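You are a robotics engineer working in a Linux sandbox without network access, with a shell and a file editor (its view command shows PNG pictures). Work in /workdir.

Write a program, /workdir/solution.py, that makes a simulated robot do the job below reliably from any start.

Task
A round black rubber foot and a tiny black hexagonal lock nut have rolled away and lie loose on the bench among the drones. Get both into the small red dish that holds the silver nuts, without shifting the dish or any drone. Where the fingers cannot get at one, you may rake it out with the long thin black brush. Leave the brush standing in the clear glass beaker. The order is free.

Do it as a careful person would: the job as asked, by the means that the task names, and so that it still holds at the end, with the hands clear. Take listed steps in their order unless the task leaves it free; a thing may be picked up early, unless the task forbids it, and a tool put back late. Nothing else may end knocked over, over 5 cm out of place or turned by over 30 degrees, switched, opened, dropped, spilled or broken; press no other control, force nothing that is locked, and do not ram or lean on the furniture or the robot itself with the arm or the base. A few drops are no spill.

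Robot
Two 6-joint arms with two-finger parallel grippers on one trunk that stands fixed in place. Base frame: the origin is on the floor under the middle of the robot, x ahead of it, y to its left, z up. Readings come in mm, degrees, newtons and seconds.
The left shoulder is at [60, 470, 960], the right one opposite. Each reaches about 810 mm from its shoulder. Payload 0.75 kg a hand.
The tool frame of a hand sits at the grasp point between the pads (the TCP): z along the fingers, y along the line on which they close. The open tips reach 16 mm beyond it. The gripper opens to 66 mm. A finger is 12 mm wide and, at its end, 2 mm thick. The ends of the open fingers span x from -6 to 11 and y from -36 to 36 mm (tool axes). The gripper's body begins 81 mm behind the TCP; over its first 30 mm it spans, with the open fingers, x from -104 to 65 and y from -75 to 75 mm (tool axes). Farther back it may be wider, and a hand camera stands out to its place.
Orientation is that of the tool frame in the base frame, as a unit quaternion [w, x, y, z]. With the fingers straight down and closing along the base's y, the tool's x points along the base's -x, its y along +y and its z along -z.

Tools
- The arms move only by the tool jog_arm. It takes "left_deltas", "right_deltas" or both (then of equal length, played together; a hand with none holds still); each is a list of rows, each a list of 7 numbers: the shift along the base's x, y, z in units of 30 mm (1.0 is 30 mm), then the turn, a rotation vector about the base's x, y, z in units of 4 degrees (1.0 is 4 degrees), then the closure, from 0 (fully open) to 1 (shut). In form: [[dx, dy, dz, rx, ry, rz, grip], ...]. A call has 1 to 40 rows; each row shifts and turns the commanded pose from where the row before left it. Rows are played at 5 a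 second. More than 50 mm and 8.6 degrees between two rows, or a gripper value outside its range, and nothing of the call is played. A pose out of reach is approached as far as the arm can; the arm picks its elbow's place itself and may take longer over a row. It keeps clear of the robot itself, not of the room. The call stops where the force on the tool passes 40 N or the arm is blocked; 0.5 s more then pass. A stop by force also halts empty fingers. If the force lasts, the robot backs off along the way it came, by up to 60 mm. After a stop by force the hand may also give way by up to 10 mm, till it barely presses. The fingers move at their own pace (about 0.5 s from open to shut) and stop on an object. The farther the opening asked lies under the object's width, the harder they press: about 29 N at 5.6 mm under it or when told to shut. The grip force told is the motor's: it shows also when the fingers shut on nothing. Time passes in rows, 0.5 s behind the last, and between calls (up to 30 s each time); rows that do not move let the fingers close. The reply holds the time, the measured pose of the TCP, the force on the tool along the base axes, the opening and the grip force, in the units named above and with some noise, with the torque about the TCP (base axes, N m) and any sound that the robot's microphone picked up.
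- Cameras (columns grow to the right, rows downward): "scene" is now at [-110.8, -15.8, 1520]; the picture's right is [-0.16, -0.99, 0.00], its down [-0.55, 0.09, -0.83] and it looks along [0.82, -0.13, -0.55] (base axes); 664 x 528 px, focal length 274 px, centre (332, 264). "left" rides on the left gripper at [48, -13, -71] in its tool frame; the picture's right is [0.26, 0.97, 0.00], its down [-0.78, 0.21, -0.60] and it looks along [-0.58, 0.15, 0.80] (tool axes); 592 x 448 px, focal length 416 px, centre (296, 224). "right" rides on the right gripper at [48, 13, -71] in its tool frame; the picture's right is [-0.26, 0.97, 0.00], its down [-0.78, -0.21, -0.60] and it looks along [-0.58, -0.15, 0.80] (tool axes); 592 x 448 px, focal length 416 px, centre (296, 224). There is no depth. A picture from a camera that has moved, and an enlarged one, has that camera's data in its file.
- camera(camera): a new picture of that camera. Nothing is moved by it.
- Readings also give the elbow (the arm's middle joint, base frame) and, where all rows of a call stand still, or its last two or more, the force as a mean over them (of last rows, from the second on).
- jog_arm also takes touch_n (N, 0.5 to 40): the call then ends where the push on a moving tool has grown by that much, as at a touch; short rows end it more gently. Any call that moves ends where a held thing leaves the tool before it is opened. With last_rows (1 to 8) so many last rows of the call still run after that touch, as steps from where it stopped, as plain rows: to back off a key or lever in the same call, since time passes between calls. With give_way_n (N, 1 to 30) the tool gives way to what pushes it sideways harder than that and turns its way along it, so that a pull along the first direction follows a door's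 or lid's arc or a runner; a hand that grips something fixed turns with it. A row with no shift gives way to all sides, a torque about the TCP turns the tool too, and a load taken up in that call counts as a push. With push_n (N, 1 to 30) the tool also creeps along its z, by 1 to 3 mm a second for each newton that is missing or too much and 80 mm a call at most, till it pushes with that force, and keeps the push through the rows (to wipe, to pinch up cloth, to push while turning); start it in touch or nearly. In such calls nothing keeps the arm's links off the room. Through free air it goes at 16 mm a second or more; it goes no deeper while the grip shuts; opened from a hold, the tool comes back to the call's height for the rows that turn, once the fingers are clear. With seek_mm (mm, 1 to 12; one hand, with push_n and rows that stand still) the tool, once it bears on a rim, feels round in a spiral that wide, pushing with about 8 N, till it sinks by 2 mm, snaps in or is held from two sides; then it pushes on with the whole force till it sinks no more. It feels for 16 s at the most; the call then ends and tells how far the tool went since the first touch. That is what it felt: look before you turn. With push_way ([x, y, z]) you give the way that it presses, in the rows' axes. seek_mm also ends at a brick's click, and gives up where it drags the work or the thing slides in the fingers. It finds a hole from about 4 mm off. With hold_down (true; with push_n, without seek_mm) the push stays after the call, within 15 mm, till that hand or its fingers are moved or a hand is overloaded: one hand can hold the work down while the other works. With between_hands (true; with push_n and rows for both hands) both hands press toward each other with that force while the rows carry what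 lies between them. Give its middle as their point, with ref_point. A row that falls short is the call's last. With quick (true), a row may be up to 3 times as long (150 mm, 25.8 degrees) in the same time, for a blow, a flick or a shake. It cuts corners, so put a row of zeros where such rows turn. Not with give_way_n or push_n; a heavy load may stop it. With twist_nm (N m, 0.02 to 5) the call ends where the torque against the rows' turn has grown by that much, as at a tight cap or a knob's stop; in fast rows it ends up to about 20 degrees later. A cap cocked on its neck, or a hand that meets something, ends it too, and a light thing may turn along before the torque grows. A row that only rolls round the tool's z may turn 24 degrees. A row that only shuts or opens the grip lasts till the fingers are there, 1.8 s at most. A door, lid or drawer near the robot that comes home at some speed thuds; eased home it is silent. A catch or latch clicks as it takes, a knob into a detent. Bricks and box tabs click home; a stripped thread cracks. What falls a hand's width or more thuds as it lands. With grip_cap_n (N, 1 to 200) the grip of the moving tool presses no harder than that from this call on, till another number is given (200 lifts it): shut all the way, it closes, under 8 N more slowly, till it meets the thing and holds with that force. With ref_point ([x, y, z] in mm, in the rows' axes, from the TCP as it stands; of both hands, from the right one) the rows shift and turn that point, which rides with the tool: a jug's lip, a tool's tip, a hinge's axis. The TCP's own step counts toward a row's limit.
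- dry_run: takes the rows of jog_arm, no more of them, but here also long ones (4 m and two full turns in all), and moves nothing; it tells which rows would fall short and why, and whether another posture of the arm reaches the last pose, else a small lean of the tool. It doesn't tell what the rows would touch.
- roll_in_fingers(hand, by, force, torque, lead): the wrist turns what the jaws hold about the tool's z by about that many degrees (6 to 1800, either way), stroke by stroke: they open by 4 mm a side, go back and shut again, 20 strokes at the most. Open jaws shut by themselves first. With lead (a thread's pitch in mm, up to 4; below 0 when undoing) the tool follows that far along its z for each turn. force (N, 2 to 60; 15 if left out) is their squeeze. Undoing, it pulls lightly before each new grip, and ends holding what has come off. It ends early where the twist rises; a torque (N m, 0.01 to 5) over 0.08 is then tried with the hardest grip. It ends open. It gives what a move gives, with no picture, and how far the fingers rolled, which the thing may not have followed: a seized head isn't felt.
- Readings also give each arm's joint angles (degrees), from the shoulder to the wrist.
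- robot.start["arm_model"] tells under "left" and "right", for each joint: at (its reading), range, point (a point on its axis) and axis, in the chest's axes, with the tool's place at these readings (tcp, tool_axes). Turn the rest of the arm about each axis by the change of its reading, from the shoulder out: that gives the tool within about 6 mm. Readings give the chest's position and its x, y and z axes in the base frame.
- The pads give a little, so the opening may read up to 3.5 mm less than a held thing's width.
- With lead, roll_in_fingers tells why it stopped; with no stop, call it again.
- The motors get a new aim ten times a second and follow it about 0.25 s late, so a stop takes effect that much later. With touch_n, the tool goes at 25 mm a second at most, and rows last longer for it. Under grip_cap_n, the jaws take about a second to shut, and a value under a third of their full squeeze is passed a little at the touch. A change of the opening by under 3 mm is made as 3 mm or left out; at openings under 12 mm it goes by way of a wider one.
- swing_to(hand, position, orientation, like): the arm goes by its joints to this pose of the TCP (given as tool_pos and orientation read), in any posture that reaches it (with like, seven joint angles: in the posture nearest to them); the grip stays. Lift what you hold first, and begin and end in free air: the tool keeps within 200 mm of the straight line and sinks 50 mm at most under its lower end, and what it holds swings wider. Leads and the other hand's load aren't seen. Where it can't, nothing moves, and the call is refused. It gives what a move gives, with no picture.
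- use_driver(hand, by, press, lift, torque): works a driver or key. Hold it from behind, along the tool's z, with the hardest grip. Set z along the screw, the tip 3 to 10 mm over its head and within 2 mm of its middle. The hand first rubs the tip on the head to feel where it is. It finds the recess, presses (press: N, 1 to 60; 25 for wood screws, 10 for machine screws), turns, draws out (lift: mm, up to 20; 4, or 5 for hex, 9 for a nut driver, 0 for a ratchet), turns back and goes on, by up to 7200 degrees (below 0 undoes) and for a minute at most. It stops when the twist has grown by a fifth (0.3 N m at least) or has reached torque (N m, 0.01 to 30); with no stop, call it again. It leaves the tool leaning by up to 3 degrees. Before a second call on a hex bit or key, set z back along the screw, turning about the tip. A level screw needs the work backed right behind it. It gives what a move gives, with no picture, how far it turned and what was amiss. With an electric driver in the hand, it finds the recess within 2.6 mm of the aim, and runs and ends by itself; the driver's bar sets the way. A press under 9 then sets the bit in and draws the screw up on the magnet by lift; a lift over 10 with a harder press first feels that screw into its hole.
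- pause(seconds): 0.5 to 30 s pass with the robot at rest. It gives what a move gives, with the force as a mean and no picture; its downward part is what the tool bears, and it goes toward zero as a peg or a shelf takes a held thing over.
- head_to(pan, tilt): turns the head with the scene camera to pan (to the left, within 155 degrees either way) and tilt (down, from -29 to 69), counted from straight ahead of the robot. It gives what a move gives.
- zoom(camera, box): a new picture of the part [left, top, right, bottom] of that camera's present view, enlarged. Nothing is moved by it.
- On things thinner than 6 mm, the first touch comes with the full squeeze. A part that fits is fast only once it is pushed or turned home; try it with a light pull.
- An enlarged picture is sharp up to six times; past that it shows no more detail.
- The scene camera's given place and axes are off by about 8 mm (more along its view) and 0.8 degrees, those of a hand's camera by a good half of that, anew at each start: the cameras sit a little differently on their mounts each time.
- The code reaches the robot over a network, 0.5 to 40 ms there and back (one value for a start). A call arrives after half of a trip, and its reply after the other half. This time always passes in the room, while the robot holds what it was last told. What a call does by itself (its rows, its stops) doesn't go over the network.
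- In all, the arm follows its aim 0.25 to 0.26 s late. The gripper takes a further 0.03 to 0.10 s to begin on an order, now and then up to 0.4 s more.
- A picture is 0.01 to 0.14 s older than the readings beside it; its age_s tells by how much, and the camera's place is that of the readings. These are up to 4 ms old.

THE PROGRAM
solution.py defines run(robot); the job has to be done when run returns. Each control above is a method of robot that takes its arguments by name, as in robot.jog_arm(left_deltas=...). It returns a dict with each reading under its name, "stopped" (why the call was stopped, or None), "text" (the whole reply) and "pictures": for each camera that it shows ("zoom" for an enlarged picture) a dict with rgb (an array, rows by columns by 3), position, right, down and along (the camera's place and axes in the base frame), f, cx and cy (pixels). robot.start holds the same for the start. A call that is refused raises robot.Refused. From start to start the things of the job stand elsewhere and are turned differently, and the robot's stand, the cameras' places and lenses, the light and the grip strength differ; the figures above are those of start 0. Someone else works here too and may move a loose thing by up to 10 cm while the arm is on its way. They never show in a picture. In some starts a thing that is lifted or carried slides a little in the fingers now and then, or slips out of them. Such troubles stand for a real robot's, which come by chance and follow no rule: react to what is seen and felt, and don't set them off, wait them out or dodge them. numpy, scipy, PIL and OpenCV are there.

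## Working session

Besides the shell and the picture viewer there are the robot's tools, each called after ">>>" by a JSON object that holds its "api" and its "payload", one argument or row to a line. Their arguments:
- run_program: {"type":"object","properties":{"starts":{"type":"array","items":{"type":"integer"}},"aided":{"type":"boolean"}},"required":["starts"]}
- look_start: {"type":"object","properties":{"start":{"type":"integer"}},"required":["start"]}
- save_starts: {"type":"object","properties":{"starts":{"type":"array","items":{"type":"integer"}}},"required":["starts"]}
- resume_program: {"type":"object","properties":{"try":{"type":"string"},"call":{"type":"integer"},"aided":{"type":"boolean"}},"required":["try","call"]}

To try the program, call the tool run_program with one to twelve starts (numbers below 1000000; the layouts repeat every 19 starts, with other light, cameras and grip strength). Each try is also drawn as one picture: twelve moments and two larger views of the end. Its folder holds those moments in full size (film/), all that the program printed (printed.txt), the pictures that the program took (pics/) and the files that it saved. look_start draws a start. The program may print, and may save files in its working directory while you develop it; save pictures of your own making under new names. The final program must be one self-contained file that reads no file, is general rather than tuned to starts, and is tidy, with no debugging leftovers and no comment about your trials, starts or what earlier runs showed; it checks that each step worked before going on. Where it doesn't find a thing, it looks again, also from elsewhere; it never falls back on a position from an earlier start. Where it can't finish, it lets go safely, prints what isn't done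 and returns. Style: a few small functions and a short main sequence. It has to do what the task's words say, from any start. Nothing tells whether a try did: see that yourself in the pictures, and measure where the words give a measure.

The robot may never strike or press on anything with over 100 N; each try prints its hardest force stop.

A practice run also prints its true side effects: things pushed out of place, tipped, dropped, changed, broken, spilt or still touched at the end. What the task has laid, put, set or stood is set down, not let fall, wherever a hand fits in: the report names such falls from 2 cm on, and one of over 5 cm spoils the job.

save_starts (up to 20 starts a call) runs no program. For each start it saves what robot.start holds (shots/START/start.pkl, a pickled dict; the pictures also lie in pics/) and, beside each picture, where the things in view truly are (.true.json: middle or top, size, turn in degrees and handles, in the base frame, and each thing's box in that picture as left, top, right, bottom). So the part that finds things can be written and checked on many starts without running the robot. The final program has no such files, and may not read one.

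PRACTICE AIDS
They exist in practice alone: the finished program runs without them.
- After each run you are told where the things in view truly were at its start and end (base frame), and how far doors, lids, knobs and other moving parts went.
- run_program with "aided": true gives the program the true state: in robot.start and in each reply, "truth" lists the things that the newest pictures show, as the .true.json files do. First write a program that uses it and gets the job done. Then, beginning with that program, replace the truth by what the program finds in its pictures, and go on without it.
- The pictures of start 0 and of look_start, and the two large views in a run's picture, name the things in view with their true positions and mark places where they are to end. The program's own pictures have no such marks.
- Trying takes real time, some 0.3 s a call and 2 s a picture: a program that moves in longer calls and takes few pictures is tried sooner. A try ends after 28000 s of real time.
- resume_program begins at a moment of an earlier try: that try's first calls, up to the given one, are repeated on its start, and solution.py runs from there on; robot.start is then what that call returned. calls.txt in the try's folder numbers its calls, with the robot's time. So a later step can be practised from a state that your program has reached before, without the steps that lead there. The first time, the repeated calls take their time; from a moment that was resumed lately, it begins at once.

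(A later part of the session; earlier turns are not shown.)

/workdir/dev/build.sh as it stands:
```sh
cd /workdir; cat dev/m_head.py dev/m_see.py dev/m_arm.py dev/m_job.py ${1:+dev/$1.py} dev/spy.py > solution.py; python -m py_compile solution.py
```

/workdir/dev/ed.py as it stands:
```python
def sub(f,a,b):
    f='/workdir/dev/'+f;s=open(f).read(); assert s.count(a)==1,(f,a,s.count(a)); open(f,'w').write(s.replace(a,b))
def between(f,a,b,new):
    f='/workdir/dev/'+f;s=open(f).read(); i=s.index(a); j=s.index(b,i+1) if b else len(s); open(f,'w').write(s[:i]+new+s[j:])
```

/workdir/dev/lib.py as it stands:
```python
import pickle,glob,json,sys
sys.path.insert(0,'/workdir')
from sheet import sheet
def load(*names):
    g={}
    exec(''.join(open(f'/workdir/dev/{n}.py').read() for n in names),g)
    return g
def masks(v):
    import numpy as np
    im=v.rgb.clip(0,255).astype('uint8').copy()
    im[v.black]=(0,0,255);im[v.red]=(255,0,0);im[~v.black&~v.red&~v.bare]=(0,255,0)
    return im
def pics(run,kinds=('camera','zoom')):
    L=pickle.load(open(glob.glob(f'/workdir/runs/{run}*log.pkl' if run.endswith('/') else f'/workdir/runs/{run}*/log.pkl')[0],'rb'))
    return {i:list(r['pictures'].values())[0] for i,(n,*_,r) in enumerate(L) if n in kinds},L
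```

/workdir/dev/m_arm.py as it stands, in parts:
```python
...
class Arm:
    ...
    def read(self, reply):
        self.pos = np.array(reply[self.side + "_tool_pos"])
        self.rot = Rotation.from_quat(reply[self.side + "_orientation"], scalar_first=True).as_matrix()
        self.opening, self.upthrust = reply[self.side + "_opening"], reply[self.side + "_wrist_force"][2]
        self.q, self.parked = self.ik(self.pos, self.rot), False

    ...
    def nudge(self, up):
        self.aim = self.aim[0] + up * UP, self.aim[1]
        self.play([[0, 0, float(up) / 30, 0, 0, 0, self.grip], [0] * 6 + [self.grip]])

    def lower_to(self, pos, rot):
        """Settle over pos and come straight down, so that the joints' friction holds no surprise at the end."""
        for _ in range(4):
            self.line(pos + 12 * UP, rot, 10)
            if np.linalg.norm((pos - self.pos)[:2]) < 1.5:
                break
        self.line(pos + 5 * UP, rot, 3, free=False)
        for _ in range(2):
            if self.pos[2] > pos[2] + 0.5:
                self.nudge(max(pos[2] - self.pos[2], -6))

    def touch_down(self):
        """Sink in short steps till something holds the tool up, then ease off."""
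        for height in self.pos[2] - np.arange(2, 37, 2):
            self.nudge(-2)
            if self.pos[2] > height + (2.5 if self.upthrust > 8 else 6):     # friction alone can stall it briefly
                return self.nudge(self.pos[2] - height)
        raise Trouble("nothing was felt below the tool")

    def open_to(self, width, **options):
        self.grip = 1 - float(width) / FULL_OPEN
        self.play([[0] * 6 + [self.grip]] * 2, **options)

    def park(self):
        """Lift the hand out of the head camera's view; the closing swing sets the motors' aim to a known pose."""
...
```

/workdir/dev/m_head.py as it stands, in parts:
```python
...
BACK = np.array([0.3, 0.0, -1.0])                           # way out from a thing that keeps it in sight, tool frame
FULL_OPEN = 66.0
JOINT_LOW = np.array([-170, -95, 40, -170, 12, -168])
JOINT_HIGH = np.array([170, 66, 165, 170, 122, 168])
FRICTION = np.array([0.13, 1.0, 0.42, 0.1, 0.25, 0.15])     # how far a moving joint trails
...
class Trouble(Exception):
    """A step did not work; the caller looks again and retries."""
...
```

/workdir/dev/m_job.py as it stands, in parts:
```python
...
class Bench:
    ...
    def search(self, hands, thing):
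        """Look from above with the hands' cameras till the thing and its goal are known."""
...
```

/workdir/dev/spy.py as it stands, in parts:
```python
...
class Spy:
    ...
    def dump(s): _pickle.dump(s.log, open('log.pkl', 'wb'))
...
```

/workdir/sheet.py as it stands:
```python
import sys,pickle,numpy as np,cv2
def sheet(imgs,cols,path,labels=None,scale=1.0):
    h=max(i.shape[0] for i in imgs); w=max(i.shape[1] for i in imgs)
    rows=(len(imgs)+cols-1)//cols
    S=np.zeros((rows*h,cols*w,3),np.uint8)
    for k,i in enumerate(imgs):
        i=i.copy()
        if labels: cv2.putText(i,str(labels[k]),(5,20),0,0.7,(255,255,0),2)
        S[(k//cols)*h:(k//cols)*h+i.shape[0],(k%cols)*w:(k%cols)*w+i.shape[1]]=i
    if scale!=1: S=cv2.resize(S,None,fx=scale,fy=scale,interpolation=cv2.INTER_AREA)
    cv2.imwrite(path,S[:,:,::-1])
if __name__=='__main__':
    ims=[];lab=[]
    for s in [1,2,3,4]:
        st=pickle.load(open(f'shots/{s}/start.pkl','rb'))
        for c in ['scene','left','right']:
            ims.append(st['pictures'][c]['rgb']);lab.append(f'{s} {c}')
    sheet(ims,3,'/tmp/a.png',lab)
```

View /tmp/a.png

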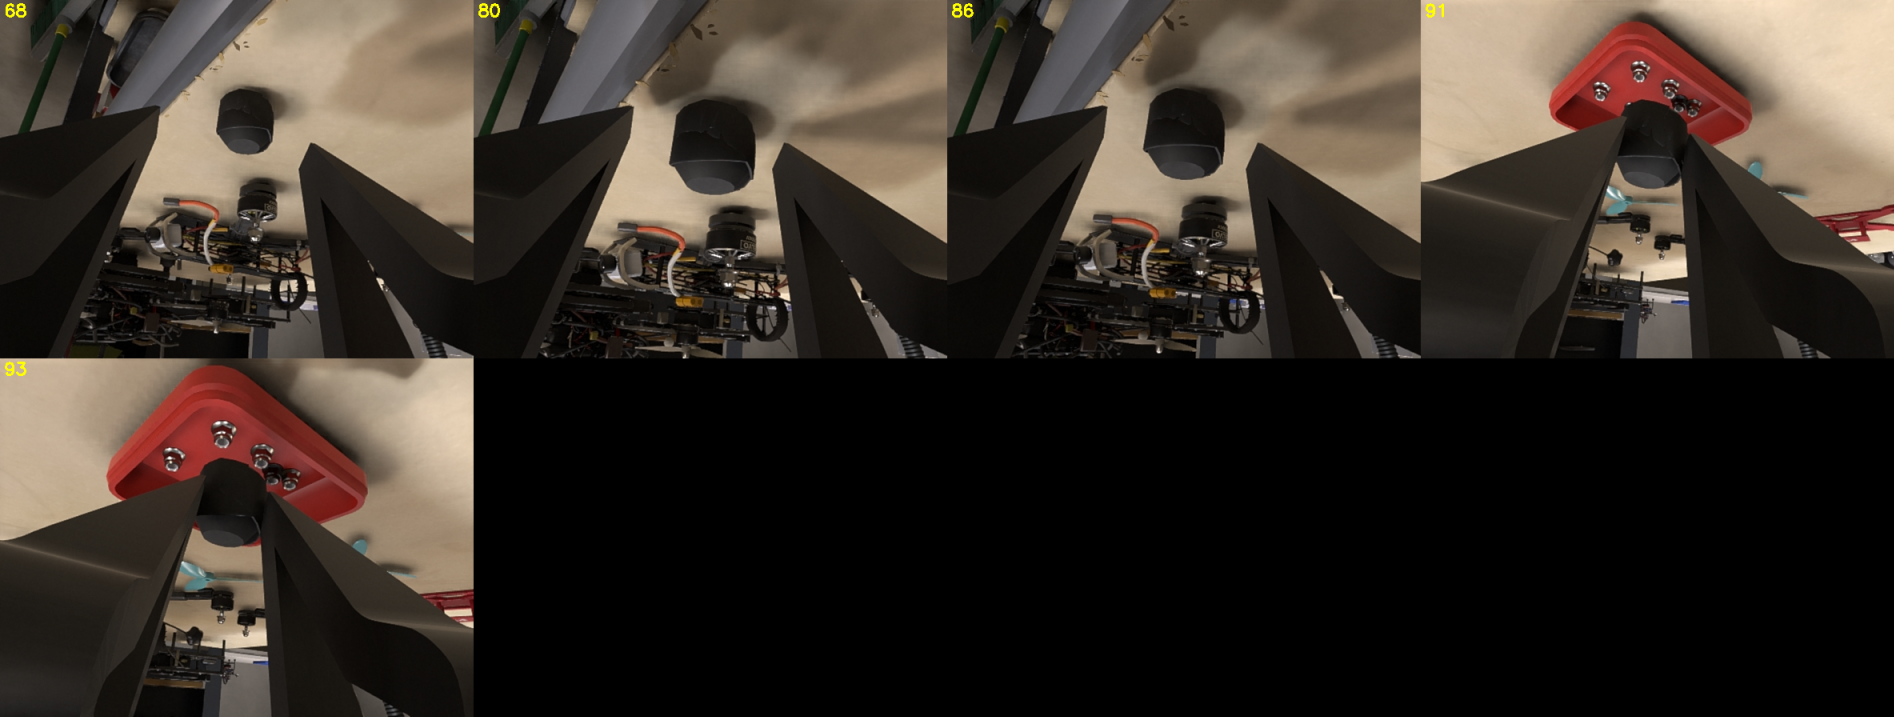

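```bash
cd /workdir; cat > dev/t66.py <<'EOF'
import sys,re;sys.path.insert(0,'/workdir/dev')
from lib import *
import numpy as np
np.set_printoptions(suppress=True,precision=1,linewidth=200)
R=[]
for d in sorted(glob.glob('/workdir/runs/03[3-9]*')+glob.glob('/workdir/runs/04*')):
    try: txt=open(d+'/dev.txt').read();L=pickle.load(open(d+'/log.pkl','rb'))
    except: continue
    name=None
    for line in txt.split('\n'):
        m=re.search(r'\] plan (lock|rubber|brush)',line)
        if m: name=m.group(1);n=0
        m=re.match(r'\[(\d+) \d+\] touch (\S+)',line)
        if not m or name is None: continue
        n+=1;i=int(m.group(1));s='left' if 'left_deltas' in L[i][1] else 'right'
        k=i-1;seq=[]
        while L[k][0]=='jog_arm' and s+'_deltas' in L[k][1] and abs(L[k][1][s+'_deltas'][0][2]*30+2)<1e-6: seq.append(L[k][2]);k-=1
        seq=[L[k][2]]+seq[::-1]
        z=np.array([r[s+'_tool_pos'][2] for r in seq]);f=np.array([r[s+'_wrist_force'][2] for r in seq])
        lag=z-z[0]+2*np.arange(len(z))
        R.append((f[-1],d[-11:],name+str(n),s[0],float(m.group(2)),lag,f))
pickle.dump(R,open('/tmp/touch.pkl','wb'))
print(len(R))
for r in sorted(R,key=lambda r:r[0])[:45]: print(r[1],r[2],r[3],r[4],'lag',r[5][-6:],'f',r[6][-6:])
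EOF
python dev/t66.py
```

```text
271
041_start70 rubber1 l 904.5 lag [0.  2.3 4.4 5.8 5.5 7.5] f [0.3 1.3 1.3 1.4 2.  1.2]
033_start53 rubber1 r 903.4 lag [2.  3.9 5.4 4.8 5.2 7.1] f [1.9 2.7 2.7 2.8 2.4 2.7]
040_start54 rubber1 r 904.4 lag [ 0.  -0.8  1.4  2.1  4.1  6.4] f [3.3 0.7 3.4 3.6 2.7 3.4]
034_start63 rubber1 l 903.7 lag [0.  1.2 2.2 3.3 5.1 7.1] f [0.6 2.7 3.  3.1 3.8 5.9]
034_start65 brush2 l 1000.7 lag [-0.1  0.3  0.5  2.3  4.   6.1] f [6.7 5.4 6.7 6.5 7.5 7.7]
035_start77 brush2 l 1008.2 lag [-0.2 -0.5  1.4  3.2  5.3  7.3] f [4.9 5.7 5.9 7.9 6.8 7.8]
033_start54 brush2 l 1006.6 lag [1.2 0.9 1.  1.2 2.8 4.4] f [5.1 5.1 6.6 7.  6.7 8.1]
034_start61 brush2 l 1001.4 lag [0.4 0.8 0.4 0.8 2.7 4.7] f [6.6 5.4 6.1 6.5 7.6 8.1]
034_start66 brush2 l 1013.6 lag [-0.9 -0.3 -0.7 -0.5  1.3  3.2] f [6.2 5.7 5.7 4.9 7.2 8.1]
035_start62 brush2 l 1006.4 lag [ 0.  -0.2  0.2  2.   4.1  6.1] f [5.8 5.7 7.  4.7 6.8 8.1]
035_start76 brush2 l 1011.3 lag [ 0.5  1.  -0.5  1.3  3.2  5.1] f [5.4 5.4 5.7 6.2 5.8 8.1]
036_start73 brush2 l 1007.0 lag [ 0.   0.3 -0.1  1.6  3.5  5.4] f [5.5 5.7 5.2 8.7 8.  8.1]
036_start83 brush2 l 1004.4 lag [-0.1 -0.7 -0.4 -0.8  0.7  2.6] f [5.7 5.4 6.7 5.2 7.3 8.1]
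033_start53 brush2 l 1000.8 lag [0.7 0.5 0.2 0.7 2.6 4.4] f [4.8 5.8 5.4 6.7 7.6 8.2]
040_start54 brush2 l 1006.8 lag [0.5 0.5 0.4 1.9 3.8 5.7] f [6.6 5.8 5.9 6.8 7.7 8.2]
040_start91 brush2 l 1001.4 lag [0.3 0.  1.5 3.4 5.2 7. ] f [5.4 5.6 5.8 7.8 7.2 8.2]
035_start72 brush2 l 1001.0 lag [-0.2 -0.6 -0.3  1.6  3.5  5.5] f [5.6 5.6 6.4 5.8 6.9 8.3]
036_start87 brush2 l 1001.6 lag [-2.  -1.3 -0.1  1.8  3.5  5.4] f [5.4 5.5 6.4 6.6 7.1 8.3]
041_start95 brush2 l 1007.5 lag [-1.2 -1.4 -1.5 -0.5  1.4  3.3] f [5.2 6.  5.3 7.7 7.1 8.3]
033_start42 brush2 l 1001.0 lag [-0.4 -0.6 -1.2  0.5  2.3  3.9] f [5.9 5.5 5.9 5.7 7.7 8.4]
033_start51 brush2 l 1006.7 lag [-0.6 -0.3 -0.2  0.5  2.5  4.5] f [5.9 5.9 5.4 6.7 7.5 8.4]
034_start58 brush2 l 1007.0 lag [-0.  -0.   0.5  2.4  4.2  6.1] f [6.5 7.1 6.9 7.4 7.7 8.4]
034_start67 brush2 l 1000.6 lag [1.2 0.9 0.8 2.1 4.  5.7] f [6.6 4.6 6.3 6.4 7.6 8.4]
040_start63 brush2 l 1007.9 lag [0.1 0.4 0.9 0.7 2.5 4.4] f [5.7 6.4 6.4 6.2 7.2 8.4]
034_start62 brush2 l 1005.6 lag [0.  0.2 2.1 4. ] f [5.5 5.5 6.6 8.5]
035_start73 brush2 l 1014.2 lag [-0.3 -0.5  0.1  1.2  3.1  5. ] f [5.4 5.6 4.9 7.1 7.2 8.5]
038_start70 brush2 l 1009.8 lag [1.8 0.8 0.2 0.3 2.3 4.4] f [6.1 6.3 5.6 5.9 6.2 8.5]
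040_start35 brush2 l 1008.6 lag [0.3 0.3 0.  0.8 2.7 4.5] f [4.9 6.6 5.4 6.6 7.2 8.5]
036_start70 brush2 l 1007.8 lag [0.1 0.5 0.9 1.1 2.6 4.6] f [6.  5.7 5.4 6.  7.3 8.6]
040_start90 brush2 l 1001.4 lag [0.9 1.  1.1 1.3 2.7 4.5] f [6.2 7.3 5.4 5.8 7.9 8.6]
033_start56 brush2 l 997.4 lag [0.8 1.  1.3 1.2 2.1 3.8] f [4.7 5.5 6.4 5.6 6.8 8.7]
041_start89 brush2 l 1008.9 lag [-0.5 -0.5 -0.4 -0.1  1.7  3.7] f [6.2 6.9 6.6 7.6 7.4 8.7]
034_start63 brush2 l 1010.0 lag [1.2 0.7 1.2 2.6 4.5 6.4] f [6.3 5.4 6.1 7.5 7.8 8.8]
036_start82 brush2 l 1008.2 lag [-0.   1.1  1.1  0.5  2.4  4.2] f [5.  6.4 5.3 5.5 8.  8.8]
041_start70 brush2 l 1011.3 lag [0.1 1.1 1.3 0.8 1.8 3.7] f [5.1 6.1 4.8 5.1 6.4 8.8]
034_start64 brush2 l 1005.4 lag [-0.2  0.9  0.9  2.8  4.5  6.4] f [5.1 5.9 5.6 7.1 7.6 8.9]
035_start75 brush2 l 999.8 lag [-0.4 -1.1 -0.4  1.1  2.8  4.6] f [5.7 5.8 5.3 6.3 8.  8.9]
036_start86 brush2 l 1002.4 lag [-1.1 -0.6 -0.4  0.2  1.9  3.8] f [6.6 6.8 6.4 6.5 7.5 8.9]
033_start57 brush2 l 1009.3 lag [-0.3 -0.3  1.6  3.5  5.7  7.5] f [5.5 5.3 6.2 7.7 7.1 9. ]
036_start87 brush1 l 899.3 lag [ 0.6  0.2 -0.4  0.1  1.9  3.9] f [6.6 5.9 5.6 6.4 6.3 9. ]
034_start51 brush2 l 1007.4 lag [-0.2  0.1  0.2  0.4  2.4  4.3] f [4.7 5.4 5.4 7.2 7.8 9.1]
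036_start84 brush2 l 1003.0 lag [-0.6  0.2  1.9  3.7  5.5  7.2] f [5.7 7.5 6.9 6.7 7.9 9.1]
036_start85 brush2 l 1011.4 lag [-1.1 -1.5  0.   1.9  3.8  5.6] f [6.2 4.9 5.3 7.7 6.9 9.1]
033_start40 brush2 l 1006.1 lag [0.5 0.6 0.3 1.4 3.1 4.9] f [5.6 4.9 5.5 5.7 8.  9.2]
035_start68 brush2 l 1003.1 lag [ 0.5 -0.2  0.1  2.1  4.   6. ] f [6.3 4.8 6.2 6.1 7.7 9.2]
```

```bash
cd /workdir; cat > dev/t67.py <<'EOF'
import pickle,re,glob,numpy as np
np.set_printoptions(suppress=True,precision=1,linewidth=200)
R=pickle.load(open('/tmp/touch.pkl','rb'))
out=[]
for f_,d,n,s,z,lag,f in R:
    mv=np.diff(lag)<0.6
    free=f[1:][mv]
    if n=='rubber1':
        txt=open('/workdir/runs/'+d+'/dev.txt').read()
        m=re.search(r"letting go rubber foot (\S+) \('err', \(\[(.*?)\]\), 'z', (\S+), 'tilt', (\d+)",txt)
        if m:
            e=np.linalg.norm([float(x) for x in m.group(2).split(',')])
            out.append((e,d,s,z,m.group(1),m.group(3),m.group(4),lag[-5:],f[-5:]))
for o in sorted(out,key=lambda o:-o[0])[:14]: print('%.1f'%o[0],*o[1:])
for n in 'lock1','rubber1','brush1','brush2':
    v=[np.max(f[1:][np.diff(lag)<0.6]) for _,d,nn,s,z,lag,f in R if nn==n and (np.diff(lag)<0.6).any()]
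    w=[f[-1] for _,d,nn,s,z,lag,f in R if nn==n]
    st=[np.diff(lag)[-2:].sum() for _,d,nn,s,z,lag,f in R if nn==n]
    print(n,len(v),'free',np.percentile(v,[0,10,50,90,97,100]),'end',np.percentile(w,[0,5,50,90,100]),'last2 lag',np.percentile(st,[0,3,10,50]),'steps',max(len(r[5]) for r in R if r[2]==n))
for _,d,n,s,z,lag,f in R:
    if np.diff(lag)[-2:].sum()<3: print(d,n,z,lag[-6:],f[-6:])
EOF
python dev/t67.py
```

```text
127.6 034_start63 l 903.7 0.0 900.0 0 [1.2 2.2 3.3 5.1 7.1] [2.7 3.  3.1 3.8 5.9]
127.6 034_start63 r 902.7 0.0 900.0 0 [0.3 0.5 0.6 2.5 4.5] [ 5.6  6.3  7.6  9.5 11.9]
13.9 035_start62 l 902.9 0.0 897.0 98 [ 0.  -0.3 -0.1  1.6  3.5] [ 5.8  4.9  5.8  7.8 16.2]
10.6 040_start94 l 904.6 21.4 908.0 3 [0.  0.2 2.2 4.1] [ 5.8 10.1 10.9 12.2]
7.0 034_start58 r 904.2 20.4 901.0 4 [0.  0.4 0.2 2.1 4.1] [ 6.4  6.9  9.  10.9 14.8]
6.3 040_start70 l 899.5 21.1 903.0 5 [1.2 0.8 0.7 2.5 4.6] [ 4.6  3.4  6.7 11.3  9.2]
5.4 039_start70 r 898.3 21.1 904.0 1 [-0.3 -1.4  0.1  2.   4. ] [ 7.   7.3 12.9 13.3 19.2]
5.0 033_start54 l 896.6 19.6 902.0 2 [0.3 1.  1.7 3.6 5.5] [ 5.5  6.2  7.5  7.9 12.8]
4.8 034_start60 l 901.1 21.4 906.0 1 [-0.1 -1.2 -0.3  1.   3. ] [ 6.4  4.4  5.3 15.1 15.6]
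4.7 035_start71 r 900.3 21.4 904.0 1 [-0.2 -0.5  0.   1.9  3.8] [ 6.3  6.3  7.3 14.2 16.9]
4.4 036_start88 r 904.9 20.8 905.0 5 [ 0.  -0.3  1.5  3.4] [ 5.3  7.1 16.6 17.8]
4.3 033_start57 r 899.5 21.5 905.0 5 [0.9 1.3 1.2 2.4 4.4] [ 6.4  7.3  7.   9.7 12.9]
4.1 035_start77 r 902.7 21.1 903.0 1 [ 0.   0.  -0.1  1.1  3. ] [ 6.5  5.6  6.1  9.1 12.7]
4.0 033_start50 r 904.5 21.6 905.0 4 [0.  0.2 0.3 2.  4. ] [ 5.7  5.8  6.2 16.9 16.3]
lock1 73 free [ 5.7  6.3  7.2  9.7 10.3 10.6] end [10.1 12.3 17.7 20.2 23. ] last2 lag [1.4 1.8 2.5 3.6] steps 8
rubber1 64 free [ 0.4  5.2  7.   9.1 10.4 12. ] end [ 1.2  6.6 14.2 16.8 21.1] last2 lag [1.4 1.7 2.3 3.7] steps 9
brush1 51 free [ 5.9  6.3  7.1  8.6 10.  10.4] end [ 9.  10.5 14.6 17.5 25.2] last2 lag [1.2 2.3 2.7 3.6] steps 9
brush2 66 free [5.1 5.7 6.5 7.3 7.6 7.9] end [ 7.7  8.1  8.9  9.9 11. ] last2 lag [2.6 3.2 3.4 3.7] steps 15
033_start40 brush1 903.3 [0.  0.3 0.5 1.2 3.1] [ 6.1  7.7  6.7  8.9 15. ]
033_start50 lock1 902.3 [0.  0.2 1.  1.1 2.9] [ 7.1  6.5  6.5  9.6 19.5]
033_start51 rubber1 898.2 [-0.1  0.4 -0.1  0.1  0.7  2.6] [ 6.6  6.9  6.4  7.1 10.5 16.5]
033_start52 lock1 900.0 [ 0.   0.2  0.2 -0.2  0.7  2.6] [ 6.1  6.5  6.4  6.8  7.4 14.5]
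033_start53 lock1 901.0 [ 0.  -0.1  0.6  0.3  0.7  2.6] [ 6.2  6.9  6.7  6.   9.9 15.5]
033_start53 rubber1 903.4 [2.  3.9 5.4 4.8 5.2 7.1] [1.9 2.7 2.7 2.8 2.4 2.7]
033_start54 brush1 906.6 [0.  0.8 2.8] [ 7.  11.7 17.7]
033_start56 lock1 899.8 [0.  0.8 0.9 0.9 1.9 3.1] [ 5.8  6.8  7.5  6.5  6.5 12.7]
033_start56 brush2 997.4 [0.8 1.  1.3 1.2 2.1 3.8] [4.7 5.5 6.4 5.6 6.8 8.7]
033_start57 lock1 900.5 [ 0.  -0.2  0.2  0.5  1.   3. ] [ 6.5  5.2  7.2  5.5  9.  13.2]
034_start40 brush1 903.3 [ 0.  -0.1  0.   0.9  2.9] [ 6.4  6.8  6.3 10.7 13.7]
034_start59 brush1 903.2 [0.  1.1 1.8 2.2 3. ] [ 2.7  5.   6.   7.  10. ]
034_start61 rubber1 900.6 [0.  0.8 0.4 0.4 1.3 3.3] [ 7.4  5.9  6.8  6.  10.8 14.2]
034_start62 brush1 902.4 [0.  0.  0.1 0.8 2.7] [ 5.6  6.   7.5  8.9 12.9]
034_start66 rubber1 901.2 [0.  1.5 1.  1.5 2.6] [5.5 7.  6.3 7.2 9.3]
034_start67 lock1 900.1 [0.  0.1 0.1 0.2 0.9 2.8] [ 5.9  6.8  6.4  6.2  9.8 13.8]
035_start62 lock1 898.8 [ 0.7  0.4 -0.6  0.4  1.1  3. ] [ 5.6  6.5  6.   6.6 10.2 14.7]
035_start62 brush1 902.5 [0.  0.9 0.6 0.9 2.9] [ 6.5  5.8  5.6  8.4 10.4]
035_start73 rubber1 896.3 [0.  1.1 0.3 0.7 1.4 3.2] [ 5.5  6.4  5.1  6.1  7.8 11. ]
035_start74 rubber1 899.7 [0.  1.7 0.3 0.7 1.5 3.4] [ 4.1  4.9  4.5  4.6  6.6 11. ]
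035_start75 lock1 900.7 [0.  0.6 0.7 0.6 1.4 3.4] [ 7.5  5.8  6.9  6.9 12.3 18. ]
035_start75 brush1 900.2 [ 0.  -0.8  0.1  0.9  0.8  2.7] [ 7.4  4.7  4.2  8.2  7.  14.2]
035_start76 rubber1 899.4 [0.6 0.7 0.6 1.1 1.8 3.6] [ 6.5  8.1  6.5  8.   8.4 12.9]
035_start78 brush1 903.1 [0.  0.7 1.2 1.9 3.8] [ 5.1  6.6  7.8 10.2 14.2]
036_start70 brush1 905.7 [0.  0.6 1.4 3.4] [ 5.7  6.4  9.7 14.2]
036_start79 rubber1 901.3 [0.  0.9 0.8 1.  3. ] [ 5.2  4.   4.8 10.4 11.9]
036_start79 brush1 896.5 [ 1.2  0.8 -0.3  0.2  0.6  2.6] [ 5.6  7.   6.1  7.2  8.6 13.4]
036_start80 rubber1 900.6 [ 0.  -0.2  0.4  0.3  0.8  2.8] [ 7.1  7.4  7.1  6.  12.  16.1]
036_start81 lock1 899.1 [0.3 1.1 0.4 0.6 1.3 3.2] [ 6.3  6.1  6.5  7.3 11.7 13.7]
036_start84 lock1 899.5 [0.  1.4 1.2 1.1 1.4 2.7] [ 6.8  6.5  6.2  6.   6.2 10.1]
036_start84 rubber1 902.8 [ 0.  -0.1 -0.2  0.7  2.7] [ 6.5  6.8  6.1 10.3 12. ]
036_start84 brush1 903.7 [0.  0.7 0.9 1.8 3.7] [ 6.4  7.2  7.2  9.6 11.5]
036_start85 lock1 900.2 [ 0.  -0.7 -0.3 -0.1  0.7  2.6] [ 6.5  6.6  6.6  5.9 11.4 13.8]
036_start85 rubber1 901.2 [ 0.  -0.1  0.6  0.9  1.3  3.3] [ 7.7  6.2  7.4  8.   9.1 12.4]
038_start70 brush1 906.2 [0.  0.7 2.8] [ 5.2  7.  11.9]
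040_start35 rubber1 903.5 [0.  1.8 2.7 3.9 3.4 5.3] [-1.6  1.6  5.   6.3  5.8  9.4]
040_start54 lock1 901.0 [0.  0.6 0.7 0.9 1.3 3.3] [ 5.4  5.3  5.6  5.4  8.2 12.2]
040_start70 lock1 899.9 [1.5 2.2 1.9 1.4 1.5 3.2] [ 6.1  7.4  6.2  6.5  5.  14.8]
040_start91 rubber1 903.1 [0.  0.2 0.  0.9 2.8] [ 5.4  6.2  5.4 10.8 14. ]
040_start93 rubber1 900.6 [-0.8 -0.6  1.1  3.   3.7  5. ] [-2.8  0.4  3.3  5.9  6.9 10.6]
041_start70 rubber1 904.5 [0.  2.3 4.4 5.8 5.5 7.5] [0.3 1.3 1.3 1.4 2.  1.2]
041_start70 brush2 1011.3 [0.1 1.1 1.3 0.8 1.8 3.7] [5.1 6.1 4.8 5.1 6.4 8.8]
041_start89 rubber1 898.3 [-0.4 -0.2  0.3  0.7  0.7  2.7] [ 7.5  8.2  7.   7.7  8.8 13.1]
041_start93 lock1 900.8 [0.  0.1 0.1 0.2 0.8 2.7] [ 8.1  6.4  6.4  7.1 10.  16.1]
041_start95 lock1 900.6 [0.  0.1 1.6 1.8 1.5 3.2] [ 7.3  5.8  6.   7.2  6.5 14.1]
```

```bash
cd /workdir; cat > dev/t68.py <<'EOF'
import sys,re;sys.path.insert(0,'/workdir/dev')
from lib import *
import numpy as np
np.set_printoptions(suppress=True,precision=1,linewidth=200)
R=[]
for d in sorted(glob.glob('/workdir/runs/03[4-9]*')+glob.glob('/workdir/runs/04*')):
    try: txt=open(d+'/dev.txt').read();L=pickle.load(open(d+'/log.pkl','rb'))
    except: continue
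    for m in re.finditer(r"\[(\d+) \d+\] letting go (lock|rubber) \w+ (\S+) \('err', \(\[(.*?)\]\), 'z', (\S+), 'tilt', (\d+), 'dish', (\[.*\])\)\n.*\] left .*'dish', (\[.*\])",txt):
        i=int(m.group(1));s='left' if 'left_deltas' in L[i][1] else 'right'
        d0=[t for t in L[0][2]['truth'] if t['name']=='nut dish']
        seq=[l for l in L[i-3:i+2] if l[0]=='jog_arm']
        z=np.array([l[2][s+'_tool_pos'][2] for l in seq]);f=np.array([l[2][s+'_wrist_force'][2] for l in seq]);c=np.array([np.sum(l[1][s+'_deltas'],0)[2]*30 for l in seq])
        sh=np.linalg.norm(np.array(eval(m.group(8)))-d0[0]['centre'][:2]) if d0 else -1
        R.append((f[:-1].max(),d[-11:],m.group(2),m.group(5),round(sh),'cmd',c,'dz',np.diff(z),'f',f))
print(len(R))
R.sort(key=lambda r:-r[0])
for r in R[:22]: print(*r[1:])
print('high')
for r in sorted(R,key=lambda r:-float(r[3]))[:8]: print(*r[1:])
EOF
python dev/t68.py
```

```text
105
040_start94 rubber 908.0 3 cmd [-28.6  -7.4  -6.   -6.    0. ] dz [ -5.   -0.4  -0.3 -13.6] f [ 7.   8.1 10.7 14.8  4.6]
041_start70 rubber 896.0 16 cmd [-29.   -7.7  -6.   -6.    0. ] dz [ -2.1  -0.5 -11.7  -4.2] f [ 6.5 12.5 14.5  8.4  6. ]
040_start92 rubber 902.0 2 cmd [-29.1  -7.1  -4.2  -4.2   0. ] dz [-8.1  0.  -0.2  0. ] f [ 6.1  3.3  9.3 14.2  1.2]
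034_start58 rubber 901.0 2 cmd [-28.2  -6.5  -6.   -3.4   0. ] dz [-3.4 -4.  -0.6 -5.6] f [ 6.1  6.7  9.9 11.9  8.6]
034_start67 rubber 902.0 0 cmd [ -6.4 -28.6  -7.5  -4.6   0. ] dz [-21.8  -8.6  -5.8   0.1] f [-7.1  6.4  6.2  8.6  1.2]
035_start77 lock 902.0 1 cmd [  5.4 -11.   -4.6  -1.1   0. ] dz [-5.5 -3.5 -1.8  0.2] f [-1.1  3.4  5.2  8.1  9.7]
036_start85 rubber 904.0 0 cmd [-27.8  -0.4  -6.5  -5.2   0. ] dz [-2.2 -5.5 -5.4 -0.3] f [8.1 5.  6.4 6.1 1.5]
035_start70 lock 906.0 0 cmd [-28.2  -7.4  -4.4  -0.5   0. ] dz [-8.6 -3.9 -0.5  0. ] f [ 6.8  7.6  6.6  5.7 -1.1]
036_start82 rubber 905.0 0 cmd [  3.9 -11.5  -6.   -0.5   0. ] dz [-5.2 -6.  -0.4 -0.6] f [1.2 7.1 7.6 5.7 7.3]
034_start51 rubber 904.0 0 cmd [ -5.1 -28.1  -7.1  -4.5   0. ] dz [-22.   -7.6  -4.7   0. ] f [-5.8  7.4  6.6  7.   0.7]
036_start83 lock 913.0 0 cmd [ -0.8 -28.   -6.7  -5.    0. ] dz [-22.7  -6.2  -4.6  -2.8] f [-5.2  6.8  6.6  7.4  1. ]
041_start89 lock 908.0 0 cmd [-28.   -6.5  -4.   -0.9   0. ] dz [-6.7 -3.1 -1.6 -0.3] f [ 7.4  5.2  5.7  6.1 -1. ]
041_start89 rubber 902.0 0 cmd [ -6.8 -28.1  -6.8  -5.9   0. ] dz [-22.8  -5.5  -6.7   0. ] f [-5.1  7.4  6.7  5.7 -4.3]
036_start73 lock 912.0 0 cmd [ -0.6 -28.2  -6.6  -4.2   0. ] dz [-23.4  -6.8  -3.8   0.9] f [-5.8  7.3  6.1  5.6  4.3]
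034_start61 lock 909.0 0 cmd [-28.7   4.1 -11.6  -5.6   0. ] dz [-0.6 -6.7 -5.7  0.2] f [ 7.2 -3.6  4.3  6.  -4.1]
035_start76 rubber 902.0 0 cmd [ -7.6 -28.5  -7.1  -5.3   0. ] dz [-22.8  -6.9  -6.   -0.4] f [-5.   6.6  7.2  6.7  0.2]
034_start64 rubber 906.0 0 cmd [-28.   -7.1  -1.7  -0.6   0. ] dz [-10.6  -1.1  -0.7  -0.3] f [7.1 5.4 6.  6.2 0.9]
035_start75 lock 908.0 0 cmd [ -6.3 -26.8  -5.6  -4.2   0. ] dz [-22.2  -4.4  -4.3  -0.2] f [-5.8  6.7  6.   7.1  1.5]
040_start90 rubber 903.0 0 cmd [ -0.3 -28.1  -6.9  -4.7   0. ] dz [-22.6  -7.   -5.7  -0.5] f [-5.6  6.3  7.1  5.7  2.7]
041_start70 lock 909.0 0 cmd [-27.8  -6.5  -2.5  -1.1   0. ] dz [-8.5 -1.4 -1.2 -0.3] f [ 7.1  5.8  6.6  6.1 -0.5]
041_start93 lock 910.0 0 cmd [ -0.8 -27.6  15.    0. ] dz [-22.4 -11.3  -0.1] f [-4.8  7.1  0.9  0.1]
041_start97 rubber 905.0 0 cmd [ -1.8 -28.4  -7.2  -5.8   0. ] dz [-23.3  -6.7  -6.1  -0.5] f [-7.1  7.1  6.9  6.4  1.6]
high
041_start96 lock 918.0 0 cmd [ -3.1 -28.8  -6.6  -4.7   0. ] dz [-24.9  -6.3  -5.1  -0.2] f [-5.5  4.6  3.1  4.4  3.7]
040_start92 lock 914.0 0 cmd [-7.3 -5.5 -6.  -2.3  0. ] dz [-1.8 -4.2 -0.8 -0.7] f [ 1.5  2.3  2.3  2.6 -2.4]
036_start83 lock 913.0 0 cmd [ -0.8 -28.   -6.7  -5.    0. ] dz [-22.7  -6.2  -4.6  -2.8] f [-5.2  6.8  6.6  7.4  1. ]
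040_start91 lock 913.0 0 cmd [-7.8 -7.6 -6.  -1.9  0. ] dz [-5.5 -6.1 -1.1 -0.3] f [4.7 3.9 3.8 3.7 3.1]
036_start80 lock 913.0 0 cmd [-8.5 -6.6 -4.9 -2.1  0. ] dz [-6.  -2.8 -1.4 -1.8] f [4.3 2.  3.7 4.  2.8]
036_start73 lock 912.0 0 cmd [ -0.6 -28.2  -6.6  -4.2   0. ] dz [-23.4  -6.8  -3.8   0.9] f [-5.8  7.3  6.1  5.6  4.3]
036_start88 lock 912.0 0 cmd [ -0.1 -27.8  -6.7  -3.6   0. ] dz [-22.2  -7.7  -3.7  -1.5] f [-4.6  6.1  6.   6.1  3.3]
036_start79 lock 912.0 0 cmd [ -4.2 -27.7  16.8  -3.4   0. ] dz [-22.5  -6.6  -4.4  -0.4] f [-5.9  5.9  2.3  1.   1.5]
```

```bash
cd /workdir/dev; python - <<'EOF'
from ed import *
sub('m_arm.py','''            if self.pos[2] > pos[2] + 0.5:
''','''            if self.pos[2] > pos[2] + 0.5 and self.upthrust < TOUCH:
''')
between('m_arm.py','    def touch_down(self):','    def open_to(','''    def touch_down(self):
        """Sink in short steps till something holds the tool up, then ease off."""
        start = self.pos[2]
        for height in start - np.arange(2, 61, 2):
            before = self.pos[2]
            self.nudge(-2)
            if self.pos[2] > max(height + 2.5, before - 1.4) and self.upthrust > TOUCH:
                return self.nudge(self.pos[2] - height)
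            if self.pos[2] < start - 36:
                break
        raise Trouble("nothing was felt below the tool")

''')
sub('m_head.py','''FULL_OPEN = 66.0
''','''FULL_OPEN = 66.0
TOUCH = 8                                                   # newtons; friction alone resists a sinking tool with less
''')
EOF
sh build.sh; awk 'length>120' m_[hsaj]*.py; sed -n '/def lower_to/,/def open_to/p' m_arm.py
```

```text
    def lower_to(self, pos, rot):
        """Settle over pos and come straight down, so that the joints' friction holds no surprise at the end."""
        for _ in range(4):
            self.line(pos + 12 * UP, rot, 10)
            if np.linalg.norm((pos - self.pos)[:2]) < 1.5:
                break
        self.line(pos + 5 * UP, rot, 3, free=False)
        for _ in range(2):
            if self.pos[2] > pos[2] + 0.5 and self.upthrust < TOUCH:
                self.nudge(max(pos[2] - self.pos[2], -6))

    def touch_down(self):
        """Sink in short steps till something holds the tool up, then ease off."""
        start = self.pos[2]
        for height in start - np.arange(2, 61, 2):
            before = self.pos[2]
            self.nudge(-2)
            if self.pos[2] > max(height + 2.5, before - 1.4) and self.upthrust > TOUCH:
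                return self.nudge(self.pos[2] - height)
            if self.pos[2] < start - 36:
                break
        raise Trouble("nothing was felt below the tool")

    def open_to(self, width, **options):
```

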